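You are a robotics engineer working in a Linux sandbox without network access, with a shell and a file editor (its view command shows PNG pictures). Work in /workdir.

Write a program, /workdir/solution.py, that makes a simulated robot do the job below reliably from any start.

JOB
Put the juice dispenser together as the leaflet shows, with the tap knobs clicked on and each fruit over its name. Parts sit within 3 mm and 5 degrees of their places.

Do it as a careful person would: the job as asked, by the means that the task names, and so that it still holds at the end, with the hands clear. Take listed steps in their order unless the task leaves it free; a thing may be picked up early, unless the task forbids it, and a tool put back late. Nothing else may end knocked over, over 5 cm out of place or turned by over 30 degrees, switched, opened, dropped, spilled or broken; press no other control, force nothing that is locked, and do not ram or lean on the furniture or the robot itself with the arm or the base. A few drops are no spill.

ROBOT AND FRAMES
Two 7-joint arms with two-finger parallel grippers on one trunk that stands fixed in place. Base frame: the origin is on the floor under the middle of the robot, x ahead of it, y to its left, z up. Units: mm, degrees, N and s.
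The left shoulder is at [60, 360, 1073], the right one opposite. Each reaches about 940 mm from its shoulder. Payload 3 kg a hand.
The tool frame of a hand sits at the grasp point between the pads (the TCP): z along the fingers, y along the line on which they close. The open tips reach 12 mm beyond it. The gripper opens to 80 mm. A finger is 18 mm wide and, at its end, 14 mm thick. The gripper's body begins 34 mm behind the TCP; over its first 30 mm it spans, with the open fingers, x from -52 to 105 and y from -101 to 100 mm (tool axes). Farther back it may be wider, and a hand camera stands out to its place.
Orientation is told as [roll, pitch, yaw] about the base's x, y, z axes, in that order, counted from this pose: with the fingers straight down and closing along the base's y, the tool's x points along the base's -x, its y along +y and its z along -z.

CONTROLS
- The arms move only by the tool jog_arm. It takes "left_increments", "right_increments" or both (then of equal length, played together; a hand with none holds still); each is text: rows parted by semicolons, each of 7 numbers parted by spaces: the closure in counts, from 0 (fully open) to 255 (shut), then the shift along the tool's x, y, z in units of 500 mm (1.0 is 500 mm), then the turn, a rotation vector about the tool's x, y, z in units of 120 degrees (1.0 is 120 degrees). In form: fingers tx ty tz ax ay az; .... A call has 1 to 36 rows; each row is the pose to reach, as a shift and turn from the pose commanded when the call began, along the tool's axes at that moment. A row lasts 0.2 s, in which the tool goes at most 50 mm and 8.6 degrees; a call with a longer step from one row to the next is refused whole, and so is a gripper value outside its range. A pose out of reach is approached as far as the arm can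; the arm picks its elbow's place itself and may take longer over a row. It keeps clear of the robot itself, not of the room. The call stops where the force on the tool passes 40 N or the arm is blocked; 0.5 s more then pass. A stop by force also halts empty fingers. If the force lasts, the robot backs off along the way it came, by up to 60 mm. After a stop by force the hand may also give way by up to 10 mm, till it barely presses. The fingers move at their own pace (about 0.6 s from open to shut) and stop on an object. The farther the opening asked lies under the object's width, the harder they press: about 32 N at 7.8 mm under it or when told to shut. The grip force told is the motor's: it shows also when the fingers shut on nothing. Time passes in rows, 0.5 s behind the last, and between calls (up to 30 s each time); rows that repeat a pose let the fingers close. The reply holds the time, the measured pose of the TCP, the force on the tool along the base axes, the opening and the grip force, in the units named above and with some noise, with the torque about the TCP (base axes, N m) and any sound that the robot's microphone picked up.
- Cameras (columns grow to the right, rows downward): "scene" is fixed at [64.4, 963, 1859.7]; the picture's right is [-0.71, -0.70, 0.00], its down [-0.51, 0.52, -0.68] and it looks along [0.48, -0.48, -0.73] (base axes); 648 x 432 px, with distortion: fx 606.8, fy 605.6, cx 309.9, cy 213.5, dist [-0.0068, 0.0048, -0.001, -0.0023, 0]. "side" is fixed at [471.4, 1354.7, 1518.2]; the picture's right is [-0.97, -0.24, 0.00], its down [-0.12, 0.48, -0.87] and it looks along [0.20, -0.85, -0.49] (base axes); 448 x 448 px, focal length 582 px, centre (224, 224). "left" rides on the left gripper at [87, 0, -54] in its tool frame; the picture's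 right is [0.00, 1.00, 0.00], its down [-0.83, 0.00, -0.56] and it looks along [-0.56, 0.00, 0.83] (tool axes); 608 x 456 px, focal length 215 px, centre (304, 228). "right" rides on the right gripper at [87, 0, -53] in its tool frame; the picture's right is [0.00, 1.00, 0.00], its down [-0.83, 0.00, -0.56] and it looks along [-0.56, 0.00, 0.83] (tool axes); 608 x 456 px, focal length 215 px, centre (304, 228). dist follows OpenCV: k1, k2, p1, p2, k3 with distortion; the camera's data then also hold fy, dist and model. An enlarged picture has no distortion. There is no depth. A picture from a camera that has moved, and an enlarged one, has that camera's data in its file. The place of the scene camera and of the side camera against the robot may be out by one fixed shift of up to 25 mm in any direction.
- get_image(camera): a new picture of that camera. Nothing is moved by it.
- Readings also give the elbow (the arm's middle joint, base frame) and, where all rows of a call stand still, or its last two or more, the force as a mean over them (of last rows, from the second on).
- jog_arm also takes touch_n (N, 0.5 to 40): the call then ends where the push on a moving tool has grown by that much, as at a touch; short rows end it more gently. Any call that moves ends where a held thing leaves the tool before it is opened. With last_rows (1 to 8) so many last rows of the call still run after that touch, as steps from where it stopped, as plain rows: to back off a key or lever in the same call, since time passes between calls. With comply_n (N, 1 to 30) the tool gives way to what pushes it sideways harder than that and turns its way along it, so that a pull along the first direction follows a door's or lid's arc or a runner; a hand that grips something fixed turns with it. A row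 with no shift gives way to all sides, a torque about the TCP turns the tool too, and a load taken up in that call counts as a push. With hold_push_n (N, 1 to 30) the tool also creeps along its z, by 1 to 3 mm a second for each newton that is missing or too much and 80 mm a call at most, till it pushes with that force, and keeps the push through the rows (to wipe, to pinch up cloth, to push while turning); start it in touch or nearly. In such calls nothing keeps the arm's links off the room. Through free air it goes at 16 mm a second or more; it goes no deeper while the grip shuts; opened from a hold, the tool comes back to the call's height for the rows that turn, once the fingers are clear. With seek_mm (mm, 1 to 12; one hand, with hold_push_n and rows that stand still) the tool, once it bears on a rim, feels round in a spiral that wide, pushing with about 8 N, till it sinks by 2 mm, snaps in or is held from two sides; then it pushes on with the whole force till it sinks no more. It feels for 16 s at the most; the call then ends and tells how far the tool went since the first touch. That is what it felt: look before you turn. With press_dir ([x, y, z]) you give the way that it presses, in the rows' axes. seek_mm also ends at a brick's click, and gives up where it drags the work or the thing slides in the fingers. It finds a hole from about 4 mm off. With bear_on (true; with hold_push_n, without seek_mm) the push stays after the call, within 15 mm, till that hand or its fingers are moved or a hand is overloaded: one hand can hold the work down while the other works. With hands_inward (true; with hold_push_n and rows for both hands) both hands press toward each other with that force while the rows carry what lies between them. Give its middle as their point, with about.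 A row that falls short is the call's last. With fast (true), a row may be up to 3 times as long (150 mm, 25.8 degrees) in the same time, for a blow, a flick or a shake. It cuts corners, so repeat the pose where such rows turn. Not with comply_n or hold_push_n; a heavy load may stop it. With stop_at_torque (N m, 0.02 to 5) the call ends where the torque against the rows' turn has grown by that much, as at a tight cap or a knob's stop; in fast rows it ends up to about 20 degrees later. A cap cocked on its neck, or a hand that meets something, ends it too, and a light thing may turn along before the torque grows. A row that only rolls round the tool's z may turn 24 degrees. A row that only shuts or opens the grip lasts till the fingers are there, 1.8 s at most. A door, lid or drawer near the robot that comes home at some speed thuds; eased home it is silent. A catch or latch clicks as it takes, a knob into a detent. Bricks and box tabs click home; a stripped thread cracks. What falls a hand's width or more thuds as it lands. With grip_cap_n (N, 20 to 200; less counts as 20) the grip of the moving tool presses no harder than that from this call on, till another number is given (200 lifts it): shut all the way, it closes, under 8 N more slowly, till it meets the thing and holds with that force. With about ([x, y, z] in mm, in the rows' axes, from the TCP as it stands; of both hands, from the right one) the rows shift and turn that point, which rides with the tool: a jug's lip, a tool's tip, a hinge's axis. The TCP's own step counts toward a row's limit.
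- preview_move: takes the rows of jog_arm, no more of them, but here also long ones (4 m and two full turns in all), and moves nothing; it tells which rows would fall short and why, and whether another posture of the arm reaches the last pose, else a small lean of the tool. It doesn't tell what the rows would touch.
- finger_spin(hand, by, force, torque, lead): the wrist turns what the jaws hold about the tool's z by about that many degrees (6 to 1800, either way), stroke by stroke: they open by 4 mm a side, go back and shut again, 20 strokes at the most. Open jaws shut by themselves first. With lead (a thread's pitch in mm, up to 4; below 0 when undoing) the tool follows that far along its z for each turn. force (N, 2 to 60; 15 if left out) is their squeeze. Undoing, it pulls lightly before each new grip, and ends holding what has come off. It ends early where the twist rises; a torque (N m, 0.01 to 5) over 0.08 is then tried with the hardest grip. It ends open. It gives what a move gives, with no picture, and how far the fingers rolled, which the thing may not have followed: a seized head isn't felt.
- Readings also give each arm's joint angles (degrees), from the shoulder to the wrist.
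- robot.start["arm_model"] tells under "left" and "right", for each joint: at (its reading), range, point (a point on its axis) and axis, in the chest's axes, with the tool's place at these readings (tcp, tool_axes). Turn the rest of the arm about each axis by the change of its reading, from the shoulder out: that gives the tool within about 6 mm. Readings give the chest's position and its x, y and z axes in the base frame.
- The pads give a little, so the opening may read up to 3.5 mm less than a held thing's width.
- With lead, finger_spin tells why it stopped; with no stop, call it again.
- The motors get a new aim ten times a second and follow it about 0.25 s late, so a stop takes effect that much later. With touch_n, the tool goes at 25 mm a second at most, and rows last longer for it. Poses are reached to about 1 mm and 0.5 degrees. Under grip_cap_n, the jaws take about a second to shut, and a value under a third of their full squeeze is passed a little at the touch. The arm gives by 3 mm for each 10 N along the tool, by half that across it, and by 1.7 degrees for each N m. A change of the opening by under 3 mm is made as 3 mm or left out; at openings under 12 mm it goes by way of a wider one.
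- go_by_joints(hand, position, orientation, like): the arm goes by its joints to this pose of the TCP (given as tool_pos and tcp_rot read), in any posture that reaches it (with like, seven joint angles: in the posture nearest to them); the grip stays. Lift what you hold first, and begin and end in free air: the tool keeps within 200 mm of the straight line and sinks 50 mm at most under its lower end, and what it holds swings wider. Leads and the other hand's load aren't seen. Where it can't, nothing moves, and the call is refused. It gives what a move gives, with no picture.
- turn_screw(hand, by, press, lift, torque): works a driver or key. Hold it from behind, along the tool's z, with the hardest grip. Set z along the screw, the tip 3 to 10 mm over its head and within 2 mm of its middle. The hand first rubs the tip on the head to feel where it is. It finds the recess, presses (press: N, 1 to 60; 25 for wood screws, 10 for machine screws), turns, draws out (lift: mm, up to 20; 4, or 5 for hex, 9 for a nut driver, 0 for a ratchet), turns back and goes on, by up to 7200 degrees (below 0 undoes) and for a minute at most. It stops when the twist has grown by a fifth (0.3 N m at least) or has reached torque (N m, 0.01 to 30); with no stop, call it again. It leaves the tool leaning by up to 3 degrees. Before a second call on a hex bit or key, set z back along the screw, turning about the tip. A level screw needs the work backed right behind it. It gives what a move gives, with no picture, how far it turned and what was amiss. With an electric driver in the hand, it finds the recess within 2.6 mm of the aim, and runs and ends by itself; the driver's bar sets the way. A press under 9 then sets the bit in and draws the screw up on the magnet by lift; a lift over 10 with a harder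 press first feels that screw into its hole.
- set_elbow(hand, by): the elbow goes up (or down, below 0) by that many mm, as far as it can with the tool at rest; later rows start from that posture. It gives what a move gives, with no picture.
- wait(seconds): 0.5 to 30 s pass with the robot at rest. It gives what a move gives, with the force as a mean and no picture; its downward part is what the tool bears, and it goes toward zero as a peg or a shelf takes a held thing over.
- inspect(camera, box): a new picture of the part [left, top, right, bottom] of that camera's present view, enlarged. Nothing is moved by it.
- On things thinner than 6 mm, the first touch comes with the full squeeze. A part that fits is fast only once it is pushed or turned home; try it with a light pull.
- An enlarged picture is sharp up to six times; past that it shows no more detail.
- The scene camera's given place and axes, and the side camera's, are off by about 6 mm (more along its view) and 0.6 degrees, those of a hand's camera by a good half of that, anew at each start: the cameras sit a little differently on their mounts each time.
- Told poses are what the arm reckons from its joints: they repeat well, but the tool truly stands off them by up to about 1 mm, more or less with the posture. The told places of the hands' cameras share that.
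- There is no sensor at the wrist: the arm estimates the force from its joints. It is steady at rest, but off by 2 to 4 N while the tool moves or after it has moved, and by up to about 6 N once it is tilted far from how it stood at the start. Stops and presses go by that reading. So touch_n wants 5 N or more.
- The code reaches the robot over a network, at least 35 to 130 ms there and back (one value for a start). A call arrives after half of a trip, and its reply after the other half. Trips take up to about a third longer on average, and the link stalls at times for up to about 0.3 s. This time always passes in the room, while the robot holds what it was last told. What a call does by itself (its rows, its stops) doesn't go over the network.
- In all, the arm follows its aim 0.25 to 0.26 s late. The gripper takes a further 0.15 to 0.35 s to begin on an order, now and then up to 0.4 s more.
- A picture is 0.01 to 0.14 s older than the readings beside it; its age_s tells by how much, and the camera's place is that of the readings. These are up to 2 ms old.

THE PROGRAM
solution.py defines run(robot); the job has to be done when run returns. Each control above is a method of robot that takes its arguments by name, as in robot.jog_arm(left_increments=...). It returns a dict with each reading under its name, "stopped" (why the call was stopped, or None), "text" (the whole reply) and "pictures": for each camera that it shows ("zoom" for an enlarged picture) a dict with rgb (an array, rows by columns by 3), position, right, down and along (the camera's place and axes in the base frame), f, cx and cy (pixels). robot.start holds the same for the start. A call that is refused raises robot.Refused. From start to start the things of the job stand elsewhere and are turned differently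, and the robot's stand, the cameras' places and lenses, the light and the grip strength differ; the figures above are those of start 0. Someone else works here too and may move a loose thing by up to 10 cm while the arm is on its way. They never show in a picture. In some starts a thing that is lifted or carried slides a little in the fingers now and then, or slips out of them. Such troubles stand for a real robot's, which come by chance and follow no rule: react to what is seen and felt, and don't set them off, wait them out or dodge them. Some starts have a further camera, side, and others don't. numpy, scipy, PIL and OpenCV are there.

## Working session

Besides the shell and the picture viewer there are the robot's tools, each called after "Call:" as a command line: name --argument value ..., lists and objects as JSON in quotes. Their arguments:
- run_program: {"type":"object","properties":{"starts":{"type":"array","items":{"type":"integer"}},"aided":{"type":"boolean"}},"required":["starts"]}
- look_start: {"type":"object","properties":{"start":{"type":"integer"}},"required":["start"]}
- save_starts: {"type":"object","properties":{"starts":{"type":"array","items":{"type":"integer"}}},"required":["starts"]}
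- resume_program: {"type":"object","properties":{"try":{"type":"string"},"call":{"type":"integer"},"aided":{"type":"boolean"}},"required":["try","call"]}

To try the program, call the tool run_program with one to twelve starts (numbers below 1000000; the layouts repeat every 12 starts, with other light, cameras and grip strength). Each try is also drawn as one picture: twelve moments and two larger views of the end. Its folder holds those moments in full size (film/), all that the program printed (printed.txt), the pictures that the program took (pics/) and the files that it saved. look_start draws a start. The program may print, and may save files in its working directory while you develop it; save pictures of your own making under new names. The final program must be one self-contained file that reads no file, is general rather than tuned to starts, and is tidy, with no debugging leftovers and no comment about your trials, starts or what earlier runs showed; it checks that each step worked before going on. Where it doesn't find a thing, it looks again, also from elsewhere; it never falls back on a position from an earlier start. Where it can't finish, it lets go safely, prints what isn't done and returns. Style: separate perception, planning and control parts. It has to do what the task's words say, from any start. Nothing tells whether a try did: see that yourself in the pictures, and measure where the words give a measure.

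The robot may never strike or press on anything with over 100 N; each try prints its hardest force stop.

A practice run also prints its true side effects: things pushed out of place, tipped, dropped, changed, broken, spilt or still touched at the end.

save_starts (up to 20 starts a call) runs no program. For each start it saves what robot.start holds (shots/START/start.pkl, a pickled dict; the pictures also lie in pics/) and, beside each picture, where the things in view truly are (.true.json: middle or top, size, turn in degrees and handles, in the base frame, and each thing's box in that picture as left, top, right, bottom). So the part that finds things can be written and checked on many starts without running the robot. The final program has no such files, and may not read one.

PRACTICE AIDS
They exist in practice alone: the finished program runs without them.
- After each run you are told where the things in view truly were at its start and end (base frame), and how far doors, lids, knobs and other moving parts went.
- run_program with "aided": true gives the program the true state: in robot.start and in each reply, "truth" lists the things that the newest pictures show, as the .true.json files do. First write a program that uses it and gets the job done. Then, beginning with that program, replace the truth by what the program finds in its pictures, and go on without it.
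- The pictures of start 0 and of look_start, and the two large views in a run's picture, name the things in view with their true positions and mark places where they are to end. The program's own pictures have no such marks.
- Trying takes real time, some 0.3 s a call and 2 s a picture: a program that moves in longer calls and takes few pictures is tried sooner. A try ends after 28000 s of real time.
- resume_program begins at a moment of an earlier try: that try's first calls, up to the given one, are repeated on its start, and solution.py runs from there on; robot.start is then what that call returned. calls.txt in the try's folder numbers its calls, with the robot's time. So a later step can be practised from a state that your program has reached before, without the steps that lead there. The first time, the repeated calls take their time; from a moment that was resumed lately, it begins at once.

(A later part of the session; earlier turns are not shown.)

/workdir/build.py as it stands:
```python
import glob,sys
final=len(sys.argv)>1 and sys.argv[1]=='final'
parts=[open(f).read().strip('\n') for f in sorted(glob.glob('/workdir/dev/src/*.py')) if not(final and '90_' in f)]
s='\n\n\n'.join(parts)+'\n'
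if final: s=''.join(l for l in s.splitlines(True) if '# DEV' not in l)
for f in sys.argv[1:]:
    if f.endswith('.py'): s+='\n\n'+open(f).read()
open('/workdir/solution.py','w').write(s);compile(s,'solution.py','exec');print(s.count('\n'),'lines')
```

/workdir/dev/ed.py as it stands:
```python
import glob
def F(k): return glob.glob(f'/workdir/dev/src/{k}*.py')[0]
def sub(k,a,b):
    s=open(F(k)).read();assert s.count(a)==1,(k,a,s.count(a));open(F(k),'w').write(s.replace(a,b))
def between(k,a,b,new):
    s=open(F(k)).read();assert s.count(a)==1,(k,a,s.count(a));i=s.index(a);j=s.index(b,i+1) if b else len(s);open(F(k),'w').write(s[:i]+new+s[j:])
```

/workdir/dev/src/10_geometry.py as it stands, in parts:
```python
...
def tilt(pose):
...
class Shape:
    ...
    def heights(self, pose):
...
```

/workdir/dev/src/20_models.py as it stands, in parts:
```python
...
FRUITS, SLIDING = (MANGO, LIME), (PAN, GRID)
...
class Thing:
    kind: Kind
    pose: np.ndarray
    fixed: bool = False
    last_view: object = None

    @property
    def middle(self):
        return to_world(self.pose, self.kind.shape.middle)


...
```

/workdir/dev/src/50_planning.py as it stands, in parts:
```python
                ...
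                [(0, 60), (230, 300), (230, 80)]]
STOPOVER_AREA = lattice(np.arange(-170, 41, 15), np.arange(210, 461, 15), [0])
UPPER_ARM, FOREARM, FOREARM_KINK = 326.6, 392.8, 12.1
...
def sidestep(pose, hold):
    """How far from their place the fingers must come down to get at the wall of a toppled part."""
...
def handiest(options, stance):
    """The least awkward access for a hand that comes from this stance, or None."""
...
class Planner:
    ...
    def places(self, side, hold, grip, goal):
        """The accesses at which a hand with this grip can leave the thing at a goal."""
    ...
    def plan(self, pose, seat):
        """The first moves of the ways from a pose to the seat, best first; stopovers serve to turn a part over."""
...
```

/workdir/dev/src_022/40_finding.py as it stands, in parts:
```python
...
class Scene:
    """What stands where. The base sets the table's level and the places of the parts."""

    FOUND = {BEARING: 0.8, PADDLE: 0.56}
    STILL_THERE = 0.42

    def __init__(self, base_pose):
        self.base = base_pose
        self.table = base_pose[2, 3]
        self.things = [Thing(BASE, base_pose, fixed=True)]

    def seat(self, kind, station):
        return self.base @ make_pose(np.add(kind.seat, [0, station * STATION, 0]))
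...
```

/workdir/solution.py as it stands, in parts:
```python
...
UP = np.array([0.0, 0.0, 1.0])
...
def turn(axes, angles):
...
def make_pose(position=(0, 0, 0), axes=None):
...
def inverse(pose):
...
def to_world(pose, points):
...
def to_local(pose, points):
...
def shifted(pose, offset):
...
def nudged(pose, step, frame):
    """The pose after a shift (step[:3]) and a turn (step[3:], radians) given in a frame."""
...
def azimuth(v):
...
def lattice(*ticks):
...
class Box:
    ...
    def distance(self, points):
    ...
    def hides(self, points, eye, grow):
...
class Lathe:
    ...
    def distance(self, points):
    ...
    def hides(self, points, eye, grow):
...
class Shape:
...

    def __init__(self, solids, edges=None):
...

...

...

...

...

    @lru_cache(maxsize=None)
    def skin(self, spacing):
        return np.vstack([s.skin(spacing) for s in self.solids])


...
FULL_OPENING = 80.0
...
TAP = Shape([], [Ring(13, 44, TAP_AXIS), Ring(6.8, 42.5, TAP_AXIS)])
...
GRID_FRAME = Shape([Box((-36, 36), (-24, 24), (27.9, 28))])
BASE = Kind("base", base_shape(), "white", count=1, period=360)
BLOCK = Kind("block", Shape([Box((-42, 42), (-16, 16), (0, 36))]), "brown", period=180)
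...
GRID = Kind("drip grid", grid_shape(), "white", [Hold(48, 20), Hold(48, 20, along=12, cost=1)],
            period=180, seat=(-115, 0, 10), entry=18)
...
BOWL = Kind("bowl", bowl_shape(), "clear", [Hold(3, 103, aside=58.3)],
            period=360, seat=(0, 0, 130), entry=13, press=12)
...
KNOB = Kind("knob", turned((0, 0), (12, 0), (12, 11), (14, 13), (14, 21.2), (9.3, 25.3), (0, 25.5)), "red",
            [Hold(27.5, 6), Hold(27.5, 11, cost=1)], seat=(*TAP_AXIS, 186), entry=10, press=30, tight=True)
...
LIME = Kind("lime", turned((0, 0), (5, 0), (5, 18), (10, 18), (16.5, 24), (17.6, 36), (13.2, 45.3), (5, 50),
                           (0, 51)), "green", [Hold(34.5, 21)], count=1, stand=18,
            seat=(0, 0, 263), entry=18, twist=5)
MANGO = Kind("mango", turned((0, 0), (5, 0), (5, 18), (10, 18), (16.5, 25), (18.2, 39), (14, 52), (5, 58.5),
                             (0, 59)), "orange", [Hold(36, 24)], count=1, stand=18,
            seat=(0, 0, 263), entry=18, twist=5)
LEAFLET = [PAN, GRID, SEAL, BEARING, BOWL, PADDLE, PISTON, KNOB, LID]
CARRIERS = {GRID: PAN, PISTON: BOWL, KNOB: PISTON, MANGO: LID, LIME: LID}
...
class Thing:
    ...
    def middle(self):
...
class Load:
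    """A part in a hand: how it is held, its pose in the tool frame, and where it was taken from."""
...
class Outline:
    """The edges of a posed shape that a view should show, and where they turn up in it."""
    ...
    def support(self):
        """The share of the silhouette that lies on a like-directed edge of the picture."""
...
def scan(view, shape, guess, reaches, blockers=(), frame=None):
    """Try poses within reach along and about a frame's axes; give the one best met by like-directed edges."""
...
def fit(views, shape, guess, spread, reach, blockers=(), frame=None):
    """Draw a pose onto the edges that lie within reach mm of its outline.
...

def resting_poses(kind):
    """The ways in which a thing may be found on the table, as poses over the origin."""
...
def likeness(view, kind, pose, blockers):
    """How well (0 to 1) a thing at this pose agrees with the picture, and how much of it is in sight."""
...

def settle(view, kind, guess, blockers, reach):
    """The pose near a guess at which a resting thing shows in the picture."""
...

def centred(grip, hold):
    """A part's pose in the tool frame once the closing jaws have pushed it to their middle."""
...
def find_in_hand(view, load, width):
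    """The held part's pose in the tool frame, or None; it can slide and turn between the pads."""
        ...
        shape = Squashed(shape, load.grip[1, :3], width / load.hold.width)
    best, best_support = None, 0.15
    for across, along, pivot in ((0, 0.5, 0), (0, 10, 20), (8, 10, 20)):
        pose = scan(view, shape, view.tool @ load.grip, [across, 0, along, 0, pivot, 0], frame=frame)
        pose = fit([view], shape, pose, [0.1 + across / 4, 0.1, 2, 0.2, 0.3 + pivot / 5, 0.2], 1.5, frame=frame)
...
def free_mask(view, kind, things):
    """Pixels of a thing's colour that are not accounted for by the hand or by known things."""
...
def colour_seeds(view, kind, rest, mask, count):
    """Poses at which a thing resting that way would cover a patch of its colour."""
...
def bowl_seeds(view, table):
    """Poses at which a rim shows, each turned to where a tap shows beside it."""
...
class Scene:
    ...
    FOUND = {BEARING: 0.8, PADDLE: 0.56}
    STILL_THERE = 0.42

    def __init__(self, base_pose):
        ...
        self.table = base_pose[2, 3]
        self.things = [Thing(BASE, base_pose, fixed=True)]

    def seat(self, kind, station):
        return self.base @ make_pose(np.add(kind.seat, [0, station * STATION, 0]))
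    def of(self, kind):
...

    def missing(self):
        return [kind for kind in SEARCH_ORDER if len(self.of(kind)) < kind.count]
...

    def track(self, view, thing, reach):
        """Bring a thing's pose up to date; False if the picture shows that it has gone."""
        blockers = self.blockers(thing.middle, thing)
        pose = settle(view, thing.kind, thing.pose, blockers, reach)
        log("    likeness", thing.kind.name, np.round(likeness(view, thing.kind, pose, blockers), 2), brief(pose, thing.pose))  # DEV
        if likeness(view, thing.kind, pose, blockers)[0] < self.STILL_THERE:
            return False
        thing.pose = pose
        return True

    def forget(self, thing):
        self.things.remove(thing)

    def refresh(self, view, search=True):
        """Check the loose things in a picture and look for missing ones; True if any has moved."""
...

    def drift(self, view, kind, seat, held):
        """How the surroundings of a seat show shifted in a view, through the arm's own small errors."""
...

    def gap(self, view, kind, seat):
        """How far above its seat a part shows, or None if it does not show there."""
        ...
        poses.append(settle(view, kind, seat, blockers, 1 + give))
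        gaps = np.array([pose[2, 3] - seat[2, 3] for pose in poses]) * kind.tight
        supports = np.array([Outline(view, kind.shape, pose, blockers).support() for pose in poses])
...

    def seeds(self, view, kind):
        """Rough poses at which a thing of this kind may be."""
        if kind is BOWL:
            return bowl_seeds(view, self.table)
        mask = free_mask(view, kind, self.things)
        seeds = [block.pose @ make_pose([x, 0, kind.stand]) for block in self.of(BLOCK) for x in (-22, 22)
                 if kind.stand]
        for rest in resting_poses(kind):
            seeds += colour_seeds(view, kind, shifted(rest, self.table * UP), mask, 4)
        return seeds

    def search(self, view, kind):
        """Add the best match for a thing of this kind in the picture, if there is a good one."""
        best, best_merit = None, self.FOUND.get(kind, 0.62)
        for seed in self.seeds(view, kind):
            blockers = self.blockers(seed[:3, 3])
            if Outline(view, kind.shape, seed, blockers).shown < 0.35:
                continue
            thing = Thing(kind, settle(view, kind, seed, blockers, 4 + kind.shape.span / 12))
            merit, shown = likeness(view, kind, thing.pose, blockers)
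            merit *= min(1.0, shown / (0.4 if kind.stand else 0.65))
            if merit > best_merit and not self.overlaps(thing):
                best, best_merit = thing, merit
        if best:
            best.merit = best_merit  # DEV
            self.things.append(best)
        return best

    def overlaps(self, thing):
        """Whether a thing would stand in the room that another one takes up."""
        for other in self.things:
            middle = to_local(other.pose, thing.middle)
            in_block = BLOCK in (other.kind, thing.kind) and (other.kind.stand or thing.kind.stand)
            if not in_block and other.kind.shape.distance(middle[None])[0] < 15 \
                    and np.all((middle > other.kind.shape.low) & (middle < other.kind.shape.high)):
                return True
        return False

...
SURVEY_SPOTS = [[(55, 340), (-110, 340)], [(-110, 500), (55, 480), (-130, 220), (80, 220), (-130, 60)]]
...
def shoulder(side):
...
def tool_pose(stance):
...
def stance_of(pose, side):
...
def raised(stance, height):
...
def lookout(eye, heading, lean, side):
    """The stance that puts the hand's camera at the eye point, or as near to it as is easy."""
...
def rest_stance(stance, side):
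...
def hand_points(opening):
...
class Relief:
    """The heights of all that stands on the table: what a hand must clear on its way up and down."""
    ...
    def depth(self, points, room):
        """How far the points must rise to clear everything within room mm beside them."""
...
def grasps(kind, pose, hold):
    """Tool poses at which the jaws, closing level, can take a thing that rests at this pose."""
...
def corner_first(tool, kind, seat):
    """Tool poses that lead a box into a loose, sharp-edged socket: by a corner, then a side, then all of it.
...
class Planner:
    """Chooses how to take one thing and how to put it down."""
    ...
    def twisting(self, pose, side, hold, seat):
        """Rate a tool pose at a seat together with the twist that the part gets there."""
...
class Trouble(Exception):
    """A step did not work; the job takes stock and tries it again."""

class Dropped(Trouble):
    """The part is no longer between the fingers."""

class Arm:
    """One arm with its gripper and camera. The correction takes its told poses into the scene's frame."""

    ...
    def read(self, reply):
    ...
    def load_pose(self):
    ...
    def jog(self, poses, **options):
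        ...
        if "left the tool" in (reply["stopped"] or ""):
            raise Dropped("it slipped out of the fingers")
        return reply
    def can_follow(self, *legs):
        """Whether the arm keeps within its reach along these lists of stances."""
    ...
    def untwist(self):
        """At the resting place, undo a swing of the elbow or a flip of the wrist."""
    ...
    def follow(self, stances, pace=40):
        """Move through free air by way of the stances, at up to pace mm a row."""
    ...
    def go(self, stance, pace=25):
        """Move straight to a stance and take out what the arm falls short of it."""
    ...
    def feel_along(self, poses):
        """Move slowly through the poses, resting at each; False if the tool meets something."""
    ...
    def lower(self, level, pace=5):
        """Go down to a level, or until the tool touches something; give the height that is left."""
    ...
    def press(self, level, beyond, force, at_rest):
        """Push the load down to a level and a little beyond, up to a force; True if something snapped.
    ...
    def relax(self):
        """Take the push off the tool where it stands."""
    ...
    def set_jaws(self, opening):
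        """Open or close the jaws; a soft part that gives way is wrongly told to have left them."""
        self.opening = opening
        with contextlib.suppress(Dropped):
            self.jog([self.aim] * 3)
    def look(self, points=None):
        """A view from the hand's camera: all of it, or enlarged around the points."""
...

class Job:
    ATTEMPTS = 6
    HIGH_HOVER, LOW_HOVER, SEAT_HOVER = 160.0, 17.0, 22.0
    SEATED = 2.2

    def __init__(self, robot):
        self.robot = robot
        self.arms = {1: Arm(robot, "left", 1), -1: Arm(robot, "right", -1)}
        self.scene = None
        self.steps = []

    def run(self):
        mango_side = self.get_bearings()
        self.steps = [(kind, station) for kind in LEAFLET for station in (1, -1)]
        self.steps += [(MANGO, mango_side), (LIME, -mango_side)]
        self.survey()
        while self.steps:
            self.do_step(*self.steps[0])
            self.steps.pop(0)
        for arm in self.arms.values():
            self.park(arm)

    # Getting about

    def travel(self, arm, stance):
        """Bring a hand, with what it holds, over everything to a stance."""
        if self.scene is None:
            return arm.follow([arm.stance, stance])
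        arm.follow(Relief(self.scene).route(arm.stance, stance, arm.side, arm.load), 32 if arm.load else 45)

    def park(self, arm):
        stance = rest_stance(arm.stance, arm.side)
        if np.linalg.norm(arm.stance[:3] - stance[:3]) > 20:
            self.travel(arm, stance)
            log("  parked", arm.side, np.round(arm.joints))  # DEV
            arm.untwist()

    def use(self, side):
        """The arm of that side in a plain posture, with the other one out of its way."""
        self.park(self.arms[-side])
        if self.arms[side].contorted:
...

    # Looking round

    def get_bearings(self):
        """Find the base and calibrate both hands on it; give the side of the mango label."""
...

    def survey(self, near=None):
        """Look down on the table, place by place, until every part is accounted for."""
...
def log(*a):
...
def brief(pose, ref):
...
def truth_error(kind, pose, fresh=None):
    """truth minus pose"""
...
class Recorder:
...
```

```bash
cd /workdir && cat > /tmp/e.py <<'EOF'
exec(open('/workdir/dev/ed.py').read())
sub('20','    last_view: object = None\n','    fallen: bool = False\n')
# ---- perception
between('40','def resting_poses(','@lru_cache(maxsize=None)\ndef probes','')
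between('40','def settle(','def centred(','''def best_shown(view, shape, poses, blockers):
    return max(poses, key=lambda pose: Outline(view, shape, pose, blockers).support())


def settle(view, kind, guess, blockers, reach):
    """The pose near a guess at which a resting thing shows in the picture."""
    turnable = Outline(view, TAP, guess, blockers).shown > 0.6 if kind is BOWL else kind.period > 0
    turnable |= 20 < tilt(guess) < 170
    frame = make_pose(to_world(guess, [0, 0, kind.shape.middle[2]]))
    starts = [scan(view, shape, guess, [reach, reach, 0, 0, 0, 14 * turnable], blockers, frame)
              for shape in ([kind.shape, GRID_FRAME] if kind is GRID else [kind.shape])]
    poses = [fit([view], kind.shape, pose, [5, 5, 0, 0, 0, 10 * turnable], 2, blockers) for pose in [*starts, guess]]
    return best_shown(view, kind.shape, poses, blockers)


def propped(view, shape, guess, blockers):
    """The pose of a fallen thing, which may lean on others, if that fits clearly better than the guess."""
    frame, poses = make_pose(to_world(guess, shape.middle)), []
    for tilts in ((0, 0), (14, 0), (-14, 0), (0, 14), (0, -14)):
        pose = nudged(guess, np.radians([0, 0, 0, *tilts, 0]), frame)
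        for reach in (5, 2):
            pose = fit([view], shape, pose, [4, 4, shape.span / 40, 6, 6, 6], reach, blockers)
        poses.append(pose)
    best = best_shown(view, shape, poses, blockers)
    gain = Outline(view, shape, best, blockers).support() - Outline(view, shape, guess, blockers).support()
    return best if gain > 0.1 else guess


''')
sub('40','''    best, best_support = None, 0.15
    for across, along, pivot in ((0, 0.5, 0), (0, 10, 20), (8, 10, 20)):
''','''    peg_hidden = load.kind in FRUITS and shape.hides(-UP[None], to_local(load.grip, view.camera.mount[:3, 3]), 0)[0]
    swing, best, best_support = 0 if peg_hidden else 20, None, 0.15
    for across, along, pivot in ((0, 0.5, 0), (0, 10, swing), (8, 10, swing)):
''')
sub('40','''        self.things = [Thing(BASE, base_pose, fixed=True)]
''','''        self.things = [Thing(BASE, base_pose, fixed=True)]
        self.fallen = set()
''')
sub('40','''    def missing(self):''','''    def loose(self, kind):
        return [thing for thing in self.of(kind) if not thing.fixed]

    def missing(self):''')
between('40','    def track(','    def forget(','''    def track(self, view, thing, reach):
        """Bring a thing's pose up to date; False if the picture shows that it has gone."""
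        kind, blockers = thing.kind, self.blockers(thing.middle, thing)
        pose = settle(view, kind, thing.pose, blockers, reach)
        if thing.fallen:
            pose = propped(view, kind.shape, pose, blockers)
        log("    likeness", kind.name, np.round(likeness(view, kind, pose, blockers), 2), brief(pose, thing.pose))  # DEV
        if likeness(view, kind, pose, blockers)[0] < 0.42 and Outline(view, kind.shape, pose, blockers).support() < 0.55:
            return False
        thing.pose = pose
        return True

''')
sub('40','    STILL_THERE = 0.42\n','')
between('40','    def drift(','    def gap(','''    def drifts(self, view, kind, seat, held):
        """How the base and the part that bears a seat show shifted in a view, through small errors of the arm or that part."""
        blockers = self.blockers(seat[:3, 3], self.things[0]) + [held]
        base = fit([view], BASE.shape, self.base, [1.5, 1.5, 0.05, 0, 0, 0.3], 2.5, blockers, seat)
        drift = base @ inverse(self.base)
        log("  base drift", brief(drift @ seat, seat), round(Outline(view, BASE.shape, base, blockers).support(), 2))  # DEV
        carriers = [thing for thing in self.of(CARRIERS.get(kind)) if thing.fixed]
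        if not carriers:
            return drift, drift
        carrier = min(carriers, key=lambda thing: np.linalg.norm(thing.middle - seat[:3, 3]))
        blockers = self.blockers(seat[:3, 3], carrier) + [held]
        pose = fit([view], carrier.kind.shape, drift @ carrier.pose, [1, 1, 0, 0, 0, 0], 2, blockers, seat)
        return drift, pose @ inverse(carrier.pose)

''')
sub('40','for pose in poses]) * kind.tight','for pose in poses]) * (kind.tight > 0)')
between('40','    def seeds(','    def overlaps(','''    def seeds(self, view, kind):
        """Rough poses at which a thing of this kind may stand."""
        if kind is BOWL:
            return bowl_seeds(view, self.table)
        holes = [block.pose @ make_pose([x, 0, kind.stand]) for block in self.of(BLOCK) for x in (-22, 22)]
        rest = make_pose((self.table + kind.stand) * UP)
        return (holes if kind.stand else []) + colour_seeds(view, kind, rest, free_mask(view, kind, self.things), 4)

    def fallen_seeds(self, view, kind):
        """Rough poses at which a thing of this kind may have come to lie."""
        seeds = []
        mask = free_mask(view, kind, self.things[1:] if kind.colour != "white" else self.things)
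        for level, rest in itertools.product((0, 129.3), kind.rests):
            for seed in colour_seeds(view, kind, shifted(rest, (self.table + level) * UP), mask, 3):
                on_base = BASE.shape.distance(to_local(self.base, to_world(seed, [kind.shape.middle])) * [1, 1, 0] + 60 * UP)[0] < 0
                if on_base == (level > 0):
                    seeds.append(seed)
        return seeds

    def search(self, view, kind):
        """Add the best match for a thing of this kind in the picture, if there is a good one."""
        fallen = kind in self.fallen
        best, best_merit = None, self.FOUND.get(kind, 0.62)
        for seed in self.seeds(view, kind) + (self.fallen_seeds(view, kind) if fallen else []):
            blockers = self.blockers(seed[:3, 3])
            if Outline(view, kind.shape, seed, blockers).shown < 0.35:
                continue
            thing = Thing(kind, settle(view, kind, seed, blockers, 4 + kind.shape.span / 12), fallen=fallen)
            merit, shown = likeness(view, kind, thing.pose, blockers)
            merit *= min(1.0, shown / (0.4 if kind.stand else 0.65))
            if merit > best_merit and not self.overlaps(thing):
                best, best_merit = thing, merit
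        if best:
            log("  found", kind.name, round(best_merit, 2), np.round(best.middle), round(tilt(best.pose)), truth_error(kind, best.pose))  # DEV
            self.things.append(best)

''')
# ---- control
sub('60','''class Arm:
''','''class Stuck(Exception):
    """The job cannot be finished."""


class Arm:
''')
sub('60','''            raise Dropped("it slipped out of the fingers")''','''            self.load = None
            raise Trouble("it slipped out of the fingers")''')
between('60','class Dropped(','class Stuck(','')
sub('60','with contextlib.suppress(Dropped):','with contextlib.suppress(Trouble):')
# ---- job
between('70','class Job:','    # Looking round','''class Job:
    ATTEMPTS = 14
    HIGH_HOVER, LOW_HOVER, SEAT_HOVER = 160.0, 17.0, 22.0
    SEATED, GENTLE_PUSH = 2.2, 9.0
    NUDGES = ((0, 0), (0, 0), (1, 0), (-1, 0), (0, 1), (0, -1), (2, 0), (-2, 0))

    def __init__(self, robot):
        self.troubles = Trouble, robot.Refused
        self.arms = {1: Arm(robot, "left", 1), -1: Arm(robot, "right", -1)}
        self.active = self.arms[1]
        self.scene = None
        self.steps, self.tried = [], []

    def run(self):
        mango_side = self.get_bearings()
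        self.steps = [(kind, station) for kind in LEAFLET for station in (1, -1)]
        self.steps += [(MANGO, mango_side), (LIME, -mango_side)]
        self.survey()
        while self.steps:
            self.do_step(*self.steps[0])
            self.steps.pop(0)

    def finish(self):
        """Put down what is still held and take both hands clear."""
        with contextlib.suppress(*self.troubles):
            self.free_hand(self.active)
        for arm in self.arms.values():
            with contextlib.suppress(*self.troubles):
                self.park(arm)

    # Getting about

    def travel(self, arm, stance):
        """Bring a hand, with what it holds, over everything to a stance."""
        if self.scene is None:
            return arm.follow([arm.stance, stance])
        arm.follow(Relief(self.scene).route(arm.stance, stance, arm.side, arm.load), 26 if arm.load else 45)

    def park(self, arm):
        stance = rest_stance(arm.stance, arm.side)
        if np.linalg.norm(arm.stance[:3] - stance[:3]) > 20:
            self.travel(arm, stance)
            log("  parked", arm.side, np.round(arm.joints))  # DEV
            arm.untwist()

    def use(self, side):
        """The arm of that side in a plain posture, with the other one out of its way."""
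        self.park(self.arms[-side])
        self.active = self.arms[side]
        if self.active.contorted:
            self.park(self.active)
        return self.active

''')
between('70','    def survey(',None,'''    def survey(self, near=None, height=350):
        """Look down on the table, place by place, until every part is accounted for."""
        spots = [to_world(self.scene.base, [x, side * y, 0]) for ring in SURVEY_SPOTS for side in (-1, 1)
                 for x, y in ring]
        if near is not None:
            spots = [np.r_[near[:2], self.scene.table]] + sorted(spots, key=lambda spot: np.linalg.norm(spot - near))
        for spot in spots:
            if not self.scene.missing():
                break
            arm = self.use(1 if spot[1] > -60 * self.active.side else -1)
            arm.opening = FULL_OPENING
            eye = to_world(self.scene.base, np.minimum(to_local(self.scene.base, spot), [FARTHEST_LOOKOUT, np.inf, 0]))
            stance = lookout(eye + height * UP, azimuth(spot - shoulder(arm.side)), 34, arm.side)
            route = Relief(self.scene).route(arm.stance, stance, arm.side)[:-1]
            if arm.can_follow(route):
                arm.follow(route, 45)
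                self.scene.refresh(arm.look(spot + lattice([-150, 150], [-210, 210], [0])))
            log("survey", np.round(spot), "missing", [kind.name for kind in self.scene.missing()])  # DEV

    # One step of the leaflet

    def do_step(self, kind, station):
        self.tried, troubled = [], False
        for _ in range(self.ATTEMPTS):
            try:
                if troubled:
                    self.free_hand(self.active)
                    self.survey(near=self.active.stance[:3])
                troubled = False
                log("=====", kind.name, station)  # DEV
                if self.advance(kind, station):
                    return
            except self.troubles as trouble:
                print(f"{kind.name}: {trouble}")
                log("TROUBLE", trouble)  # DEV
                troubled = True
        raise Stuck(f"the {kind.name} would not go into its place")

    def advance(self, kind, station):
        """Bring a part one move nearer to its seat; True once it is both felt and seen to be there."""
        seat = self.scene.seat(kind, station)
        things = self.at_hand(kind)
        for thing in things:
            offset = to_local(seat, thing.pose[:3, 3])
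            if np.hypot(*offset[:2]) < 6 and abs(offset[2]) < kind.entry + 4 and kind.tight:
                return self.push_on(thing, seat)
        thing, move = self.choose(sorted(things, key=lambda thing: -station * thing.pose[1, 3]), seat)
        arm = self.fetch(thing, move)
        if move.goal.onward:
            self.set_down(arm, move.goal)
            return False
        return self.insert(arm, move.goal, seat)

    def at_hand(self, kind):
        """The loose parts of a kind; if none is known, look for one from two heights."""
        for height in (270, 400):
            if not self.scene.loose(kind):
                self.scene.fallen.add(kind)
                self.survey(height=height)
        if not self.scene.loose(kind):
            raise Stuck(f"the {kind.name} is nowhere to be seen")
        return self.scene.loose(kind)

    # Taking a part

    def choose(self, things, seat):
        """The first of these parts that a hand can take toward the seat, and the move for it."""
        for thing in things:
            planner = Planner(self.scene, thing.kind, without=thing)
            moves = planner.plan(thing.pose, shifted(seat, thing.kind.halt * UP))
            for move in sorted(moves, key=lambda move: move.cost + 3 * sum(map(move.is_like, self.tried)))[:20]:
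                arm, pick, place = self.use(move.side), move.pick.stance, move.place.stance
                load = Load(thing.kind, move.hold, move.grip, pick)
                log("move", move.side, np.round(pick[:5]), np.round(place[3:5]), round(move.cost, 1), round(move.goal.onward, 1), thing.kind.holds.index(move.hold), move.pick.opening)  # DEV
                if arm.can_follow(planner.relief.route(arm.stance, self.high_over(pick), arm.side), [pick],
                                  planner.relief.route(pick, place, arm.side, load)):
                    return thing, move
        raise Stuck(f"no hand can take the {things[0].kind.name} to its place")

    def high_over(self, stance):
        return raised(stance, max(self.scene.table + self.HIGH_HOVER - stance[2], 70))

    def fetch(self, thing, move):
        """Take up a loose part, looking again from high and from low above it; give the arm that holds it."""
        arm, kind, planned, pick = self.arms[move.side], thing.kind, thing.pose, move.pick.stance
        arm.opening = move.pick.opening
        self.travel(arm, self.high_over(pick))
        if self.scene.refresh(arm.look(thing.middle + lattice([-130, 130], [-130, 130], [0])), search=False):
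            raise Trouble("things have been moved")
        clear = kind.shape.heights(planned).max() + 20 - pick[2]
        arm.go(raised(pick, clear + self.LOW_HOVER))
        if not self.scene.track(arm.look(to_world(planned, kind.shape.corners(12))), thing, 6):
            self.scene.forget(thing)
            raise Trouble("it is no longer where it was")
        log("  track", brief(thing.pose, planned), truth_error(kind, thing.pose))  # DEV
        pick = stance_of(thing.pose @ inverse(planned) @ tool_pose(pick), arm.side)
        if np.abs(pick - move.pick.stance).max() > 6:
            raise Trouble("it lies otherwise than it seemed to")
        self.tried.append(move)
        aside = np.r_[sidestep(thing.pose, move.hold), 0, 0, 0]
        arm.go(raised(pick + aside, clear))
        if arm.lower(pick[2]) > 2.5 or (aside.any() and not arm.feel_along([tool_pose(pick)])):
            raise Trouble("the fingers met something on their way")
        self.grip(arm, thing, move.hold, lightly=kind.soft)
        arm.follow([raised(arm.stance, 42 if kind.stand else 20)], 11)
        return arm

    def grip(self, arm, thing, hold, lightly=False):
        """Close the jaws on a part; from then on it may turn up anywhere."""
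        self.scene.forget(thing)
        self.scene.fallen.add(thing.kind)
        arm.set_jaws(hold.width - 16 if lightly else 0)
        log("  grip", arm.width, np.round(arm.joints))  # DEV
        if not lightly and not max(hold.width - 3.5, hold.width / 3) < arm.width < hold.width + 2.5:
            raise Trouble("the fingers did not close on it")
        arm.load = Load(thing.kind, hold, centred(inverse(arm.pose) @ thing.pose, hold), arm.stance)

    # Putting a part down

    def placing(self, arm, goal):
        load = arm.load
        place = handiest(Planner(self.scene, load.kind).places(arm.side, load.hold, load.grip, goal), arm.stance)
        if place is None:
            raise Trouble("it sits too badly in the fingers")
        return place

    def bring_near(self, arm, goal, offset):
        """Carry the held part to an offset from a goal and measure how it sits in the fingers; give the access."""
        load, place = arm.load, self.placing(arm, goal)
        for measured in (False, True, True):
            if np.abs(place.stance + offset - arm.stance).max() > 10:
                self.travel(arm, place.stance + offset)
            elif measured:
                break
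            grip = find_in_hand(arm.look(to_world(arm.load_pose, load.kind.shape.corners(8))), load, arm.width)
            if grip is None:
                raise Trouble("it does not show between the fingers")
            log("  in hand", brief(grip, load.grip), truth_error(load.kind, arm.pose @ grip))  # DEV
            load.grip = grip
            place = self.placing(arm, goal)
        return place

    def set_down(self, arm, goal):
        """Leave the held part at a stopover, to take it anew."""
        kind, place = arm.load.kind, self.bring_near(arm, goal, raised(np.zeros(6), 30))
        arm.go(raised(place.stance, 12))
        arm.lower(place.stance[2] - 1.5, 2)
        self.let_go(arm, place.opening)
        self.scene.refresh(arm.look(goal.pose[:3, 3] + lattice([-110, 110], [-110, 110], [0])))
        self.survey(near=goal.pose[:3, 3])

    def insert(self, arm, goal, seat):
        """Line the held part up with its seat by sight, push it in and let go; True if it is home."""
        kind = arm.load.kind
        above = kind.entry - kind.halt
        offset = np.r_[self.SEAT_HOVER * (UP - seat[:3, 0] * (kind in SLIDING)) + above * UP, 0, 0, 0]
        for nudge in self.NUDGES:
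            place = self.bring_near(arm, goal, offset)
            view = arm.look(seat[:3, 3] + lattice([-100, 100], [-100, 100], [0]))
            base_drift, drift = self.scene.drifts(view, kind, seat, (kind.shape, arm.load_pose))
            aim = shifted(drift, kind.lead * turn("z", place.stance[3]) @ [*nudge, 0])
            log("  drift", brief(aim @ seat, seat))  # DEV
            stance = stance_of(aim @ tool_pose(place.stance), arm.side)
            arm.go(raised(stance, above + 4), 12)
            log("  above", np.round(arm.joints), truth_error(kind, shifted(seat, (kind.entry + 4) * UP)))  # DEV
            home = self.push_in(arm, aim @ seat, stance)
            if home or (kind.tight and arm.load_pose[2, 3] - seat[2, 3] < kind.entry - 6):
                if kind in SLIDING:
                    arm.go(raised(stance_of(base_drift @ tool_pose(place.stance), arm.side), 1))
                self.let_go(arm, place.opening)
                return self.verify(arm, kind, seat, drift @ seat, home and not kind.halt)
            arm.follow([raised(arm.stance, 8), raised(stance, above + 12), stance + offset], 8)
        raise Trouble("it does not go in")

    def push_in(self, arm, seat, stance):
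        kind, at_rest = arm.load.kind, arm.force[2]
        if kind is GRID and not arm.feel_along(corner_first(tool_pose(stance), kind, seat)):
            return False
        if not kind.soft:
            arm.lower(stance[2], 3)
        return self.push_home(arm, stance[2], at_rest, beyond=0 if kind.halt else 5)

    def push_home(self, arm, level, at_rest, beyond=5):
        """Press the held part onto its seat, harder only once it has entered its fit; True if it is felt there."""
        kind = arm.load.kind
        for force in (self.GENTLE_PUSH, kind.press, min(1.5 * kind.press, 34)) if kind.tight else (kind.press,):
            snapped = arm.press(level, beyond, force, at_rest)
            gap = arm.pose[2, 3] - level
            if kind is KNOB:
                home = snapped or (force > kind.press and gap < 1.2)
            else:
                home = force >= kind.press and -4 < gap < self.SEATED
            log("  gap", round(gap, 1), snapped)  # DEV
            if home or gap > kind.tight:
                break
        arm.relax()
        return home

    def push_on(self, thing, seat):
        """Take a new grip on a part that stands in its fit, and push it on; True if it is then home."""
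        kind, hold, gap = thing.kind, thing.kind.holds[0], thing.pose[2, 3] - seat[2, 3]
        shown, planner = shifted(thing.pose, -gap * UP), Planner(self.scene, kind, without=thing)
        for side in (self.active.side, -self.active.side):
            options = [planner.twisting(tool, side, hold, shown) for tool in grasps(kind, shown, hold)]
            access = handiest(options, self.arms[side].stance)
            if access:
                break
        else:
            raise Stuck(f"there is no room to push the {kind.name} home")
        log("  regrip", np.round(access.stance), round(access.cost, 1), access.opening, round(gap, 1))  # DEV
        arm = self.use(side)
        arm.opening = access.opening
        self.travel(arm, raised(access.stance, gap + 36))
        arm.go(raised(access.stance, gap + 24))
        if arm.lower(access.stance[2] + gap) > 2.5:
            raise Trouble("the fingers met something on their way")
        at_rest = arm.force[2]
        self.grip(arm, thing, hold)
        home = self.push_home(arm, access.stance[2], at_rest)
        self.let_go(arm, access.opening)
        return self.verify(arm, kind, seat, shown, home)

    def verify(self, arm, kind, seat, shown, felt_home):
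        """Note where a part stands on its seat, which this arm sees at the pose shown; True if it is home."""
        corners = to_world(seat, kind.shape.corners(15))
        gap = self.scene.gap(arm.look(np.vstack([corners, corners + kind.tight / 2 * UP])), kind, shown)
        log("  left d", gap, truth_error(kind, seat))  # DEV
        if gap is None:
            raise Trouble("it does not show in its place")
        home = felt_home and gap < 3.5
        self.scene.things.append(Thing(kind, seat if home else shifted(shown, gap * UP), fixed=home))
        return home

    @staticmethod
    def let_go(arm, opening):
        arm.set_jaws(opening)
        arm.load = None
        arm.follow([raised(arm.stance, 15), raised(arm.stance, 55)], 16)

    def free_hand(self, arm):
        """Put a held part back where it was taken, and rise clear of whatever is near the fingers."""
        if arm.load:
            origin = arm.load.origin
            self.travel(arm, raised(origin, 45))
            arm.go(raised(origin, 40))
            arm.lower(origin[2] - 1)
        elif self.scene is None or Relief(self.scene).depth(to_world(arm.pose, hand_points(20)), 24) < -60:
            return
        self.let_go(arm, min(max(arm.width + 12, arm.opening), FULL_OPENING))


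def run(robot):
    robot = Recorder(robot)  # DEV
    job = Job(robot)
    robot.job = job  # DEV
    try:
        job.run()
    except (Stuck, *job.troubles) as trouble:
        print(f"Stopped: {trouble}.")
        print("Not done:", ", ".join(kind.name for kind, _ in job.steps) or "everything")
    job.finish()
''')
sub('50','STOPOVER_AREA =','FARTHEST_LOOKOUT = 80\nSTOPOVER_AREA =')
EOF
python3 /tmp/e.py && python3 build.py && python3 -m pyflakes solution.py 2>&1 | head; python3 - <<'EOF'
import json,numpy as np
c=json.load(open('/workdir/start0/pics/000_scene.json'))
P=np.array(c['position']);R=np.array([c['right'],c['down'],c['along']])
for u,v in[(108,254),(240,147),(12,204),(203,418)]:
    d=np.array([(u-c['cx'])/c['f'],(v-c['cy'])/c['f'],1])@R;print((P+d*(740-P[2])/d[2]).round())
EOF
```

```text
2014 lines
python3.13: No module named pyflakes
[1042.  653.  740.]
[1110.  180.  740.]
[1358.  734.  740.]
[564. 748. 740.]
```

```bash
cd /workdir && cat > /tmp/e.py <<'EOF'
exec(open('/workdir/dev/ed.py').read())
sub('40','        self.fallen = set()\n','        self.astray = None\n')
sub('40','fallen = kind in self.fallen','fallen = kind is self.astray')
sub('40','''    """What stands where. The base sets the table's level and the places of the parts."""''','''    """What stands where. The base sets the table's level and the places of the parts.

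    A missing part of the kind that is astray is looked for in every pose in which it may have fallen.
    """''')
sub('70','self.scene.fallen.add(kind)','self.scene.astray = kind')
sub('70','self.scene.fallen.add(thing.kind)','self.scene.astray = thing.kind')
sub('70','''fixed=home))
''','''fixed=home))
        self.scene.astray = None
''')
EOF
grep -c astray dev/src/70_job.py || python3 /tmp/e.py; python3 build.py
```

```text
0
2018 lines
```

Call:
run_program --starts '[20,22,15]' --aided true

```text
start 20: the program ran to its end; ended at 1179 s after 713 calls; force stops 0; side effects: none; picture: runs/024_start20/film.png
truly, at the start (base frame, mm): drip pan middle [616.0, 305.0, 751.0], turned -106.0 degrees; drip grid middle [631.0, 385.0, 754.0], turned -92.0 degrees; bowl seal middle [599.0, 498.0, 746.0], turned -99.0 degrees; paddle bearing middle [613.0, 597.0, 748.0], turned -65.0 degrees; dispenser bowl middle [826.0, 340.0, 802.0], turned -90.0 degrees; stirring paddle middle [707.0, 508.0, 790.0], turned -84.0 degrees; bowl lid middle [906.0, 523.0, 756.0], turned -102.0 degrees; tap piston middle [713.0, 405.0, 769.0], turned -90.0 degrees; mango topper middle [757.0, -205.0, 787.0], turned -90.0 degrees; drip pan middle [632.0, -112.0, 751.0], turned -111.0 degrees; drip grid middle [613.0, -205.0, 754.0], turned -103.0 degrees; bowl seal middle [610.0, -296.0, 746.0], turned -100.0 degrees; paddle bearing middle [714.0, -408.0, 748.0], turned -124.0 degrees; dispenser bowl middle [826.0, -140.0, 802.0], turned -90.0 degrees; stirring paddle middle [717.0, -320.0, 790.0], turned -78.0 degrees; bowl lid middle [894.0, -303.0, 756.0], turned -75.0 degrees
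truly, at the end (base frame, mm): drip pan middle [660.0, 171.0, 757.0], turned -90.0 degrees; drip grid middle [659.0, 172.0, 764.0], turned -90.0 degrees; bowl seal middle [775.0, 171.0, 876.0], turned -130.0 degrees; paddle bearing middle [775.0, 172.0, 928.0], turned -72.0 degrees; dispenser bowl middle [752.0, 171.0, 932.0], turned -90.0 degrees; stirring paddle middle [775.0, 172.0, 939.0], turned -90.0 degrees; bowl lid middle [777.0, 171.0, 1004.0], turned -133.0 degrees; tap piston middle [681.0, 171.0, 908.0], turned -104.0 degrees; mango topper middle [777.0, 171.0, 1032.0], turned -74.0 degrees; drip pan middle [661.0, 28.0, 757.0], turned -89.0 degrees; drip grid middle [661.0, 27.0, 764.0], turned -90.0 degrees; bowl seal middle [775.0, 28.0, 876.0], turned -82.0 degrees; paddle bearing middle [775.0, 28.0, 928.0], turned -124.0 degrees; dispenser bowl middle [751.0, 28.0, 932.0], turned -90.0 degrees; stirring paddle middle [776.0, 28.0, 939.0], turned -90.0 degrees; bowl lid middle [775.0, 28.0, 1004.0], turned -45.0 degrees
drip grid: it is no longer where it was

start 22: the program ran to its end; ended at 1233 s after 742 calls; force stops 0; side effects: none; picture: runs/024_start22/film.png
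truly, at the start (base frame, mm): drip pan middle [635.0, 192.0, 751.0], turned -93.0 degrees; drip grid middle [631.0, 269.0, 754.0], turned -88.0 degrees; bowl seal middle [611.0, 355.0, 746.0], turned -92.0 degrees; paddle bearing middle [574.0, 436.0, 748.0], turned -58.0 degrees; dispenser bowl middle [826.0, 240.0, 802.0], turned -90.0 degrees; stirring paddle middle [704.0, 432.0, 790.0], turned -85.0 degrees; bowl lid middle [873.0, 412.0, 756.0], turned -101.0 degrees; tap piston middle [713.0, 305.0, 769.0], turned -90.0 degrees; mango topper middle [757.0, -305.0, 787.0], turned -90.0 degrees; drip pan middle [633.0, -229.0, 751.0], turned -90.0 degrees; drip grid middle [637.0, -312.0, 754.0], turned -90.0 degrees; bowl seal middle [597.0, -392.0, 746.0], turned -84.0 degrees; paddle bearing middle [674.0, -366.0, 748.0], turned -121.0 degrees; dispenser bowl middle [826.0, -240.0, 802.0], turned -90.0 degrees; stirring paddle middle [714.0, -442.0, 790.0], turned -84.0 degrees; bowl lid middle [844.0, -431.0, 756.0], turned -94.0 degrees
truly, at the end (base frame, mm): drip pan middle [660.0, 71.0, 757.0], turned -90.0 degrees; drip grid middle [659.0, 71.0, 764.0], turned -91.0 degrees; bowl seal middle [776.0, 71.0, 876.0], turned -122.0 degrees; paddle bearing middle [775.0, 72.0, 928.0], turned -74.0 degrees; dispenser bowl middle [752.0, 71.0, 932.0], turned -90.0 degrees; stirring paddle middle [775.0, 72.0, 939.0], turned -90.0 degrees; bowl lid middle [776.0, 71.0, 1004.0], turned -116.0 degrees; tap piston middle [681.0, 71.0, 909.0], turned -90.0 degrees; mango topper middle [776.0, 71.0, 1032.0], turned -60.0 degrees; drip pan middle [660.0, -73.0, 757.0], turned -90.0 degrees; drip grid middle [659.0, -72.0, 764.0], turned -90.0 degrees;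 bowl seal middle [775.0, -72.0, 876.0], turned -69.0 degrees; paddle bearing middle [775.0, -72.0, 928.0], turned -135.0 degrees; dispenser bowl middle [751.0, -71.0, 932.0], turned -89.0 degrees; stirring paddle middle [776.0, -73.0, 939.0], turned 1.0 degrees; bowl lid middle [774.0, -71.0, 1004.0], turned -63.0 degrees
seal: it slipped out of the fingers
seal: it is no longer where it was

start 15: the program ran to its end; ended at 1202 s after 707 calls; force stops 0; side effects: none; picture: runs/024_start15/film.png
truly, at the start (base frame, mm): drip pan middle [603.0, 318.0, 751.0], turned -83.0 degrees; drip grid middle [628.0, 399.0, 754.0], turned -88.0 degrees; bowl seal middle [600.0, 489.0, 746.0], turned -95.0 degrees; paddle bearing middle [612.0, 595.0, 748.0], turned -61.0 degrees; dispenser bowl middle [826.0, 340.0, 802.0], turned -90.0 degrees; stirring paddle middle [705.0, 519.0, 790.0], turned -84.0 degrees; bowl lid middle [842.0, 521.0, 756.0], turned -93.0 degrees; tap piston middle [713.0, 405.0, 769.0], turned -90.0 degrees; mango topper middle [757.0, -205.0, 787.0], turned -90.0 degrees; drip pan middle [623.0, -100.0, 751.0], turned -80.0 degrees; drip grid middle [613.0, -207.0, 754.0], turned -83.0 degrees; bowl seal middle [600.0, -290.0, 746.0], turned -81.0 degrees; paddle bearing middle [637.0, -372.0, 748.0], turned -126.0 degrees; dispenser bowl middle [826.0, -140.0, 802.0], turned -90.0 degrees; stirring paddle middle [704.0, -290.0, 790.0], turned -93.0 degrees; bowl lid middle [861.0, -317.0, 756.0], turned -105.0 degrees
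truly, at the end (base frame, mm): drip pan middle [662.0, 171.0, 757.0], turned -90.0 degrees; drip grid middle [662.0, 172.0, 764.0], turned -90.0 degrees; bowl seal middle [775.0, 171.0, 876.0], turned -94.0 degrees; paddle bearing middle [776.0, 172.0, 928.0], turned -74.0 degrees; dispenser bowl middle [751.0, 172.0, 932.0], turned -90.0 degrees; stirring paddle middle [776.0, 172.0, 939.0], turned -90.0 degrees; bowl lid middle [777.0, 172.0, 1004.0], turned -124.0 degrees; tap piston middle [681.0, 171.0, 908.0], turned -89.0 degrees; mango topper middle [777.0, 172.0, 1032.0], turned -75.0 degrees; drip pan middle [660.0, 27.0, 757.0], turned -90.0 degrees; drip grid middle [659.0, 28.0, 764.0], turned -90.0 degrees; bowl seal middle [774.0, 28.0, 876.0], turned -8.0 degrees; dispenser bowl middle [751.0, 28.0, 932.0], turned -90.0 degrees; stirring paddle middle [776.0, 28.0, 939.0], turned -90.0 degrees; bowl lid middle [775.0, 28.0, 1004.0], turned -74.0 degrees; tap piston middle [680.0, 29.0, 909.0], turned -103.0 degrees
```

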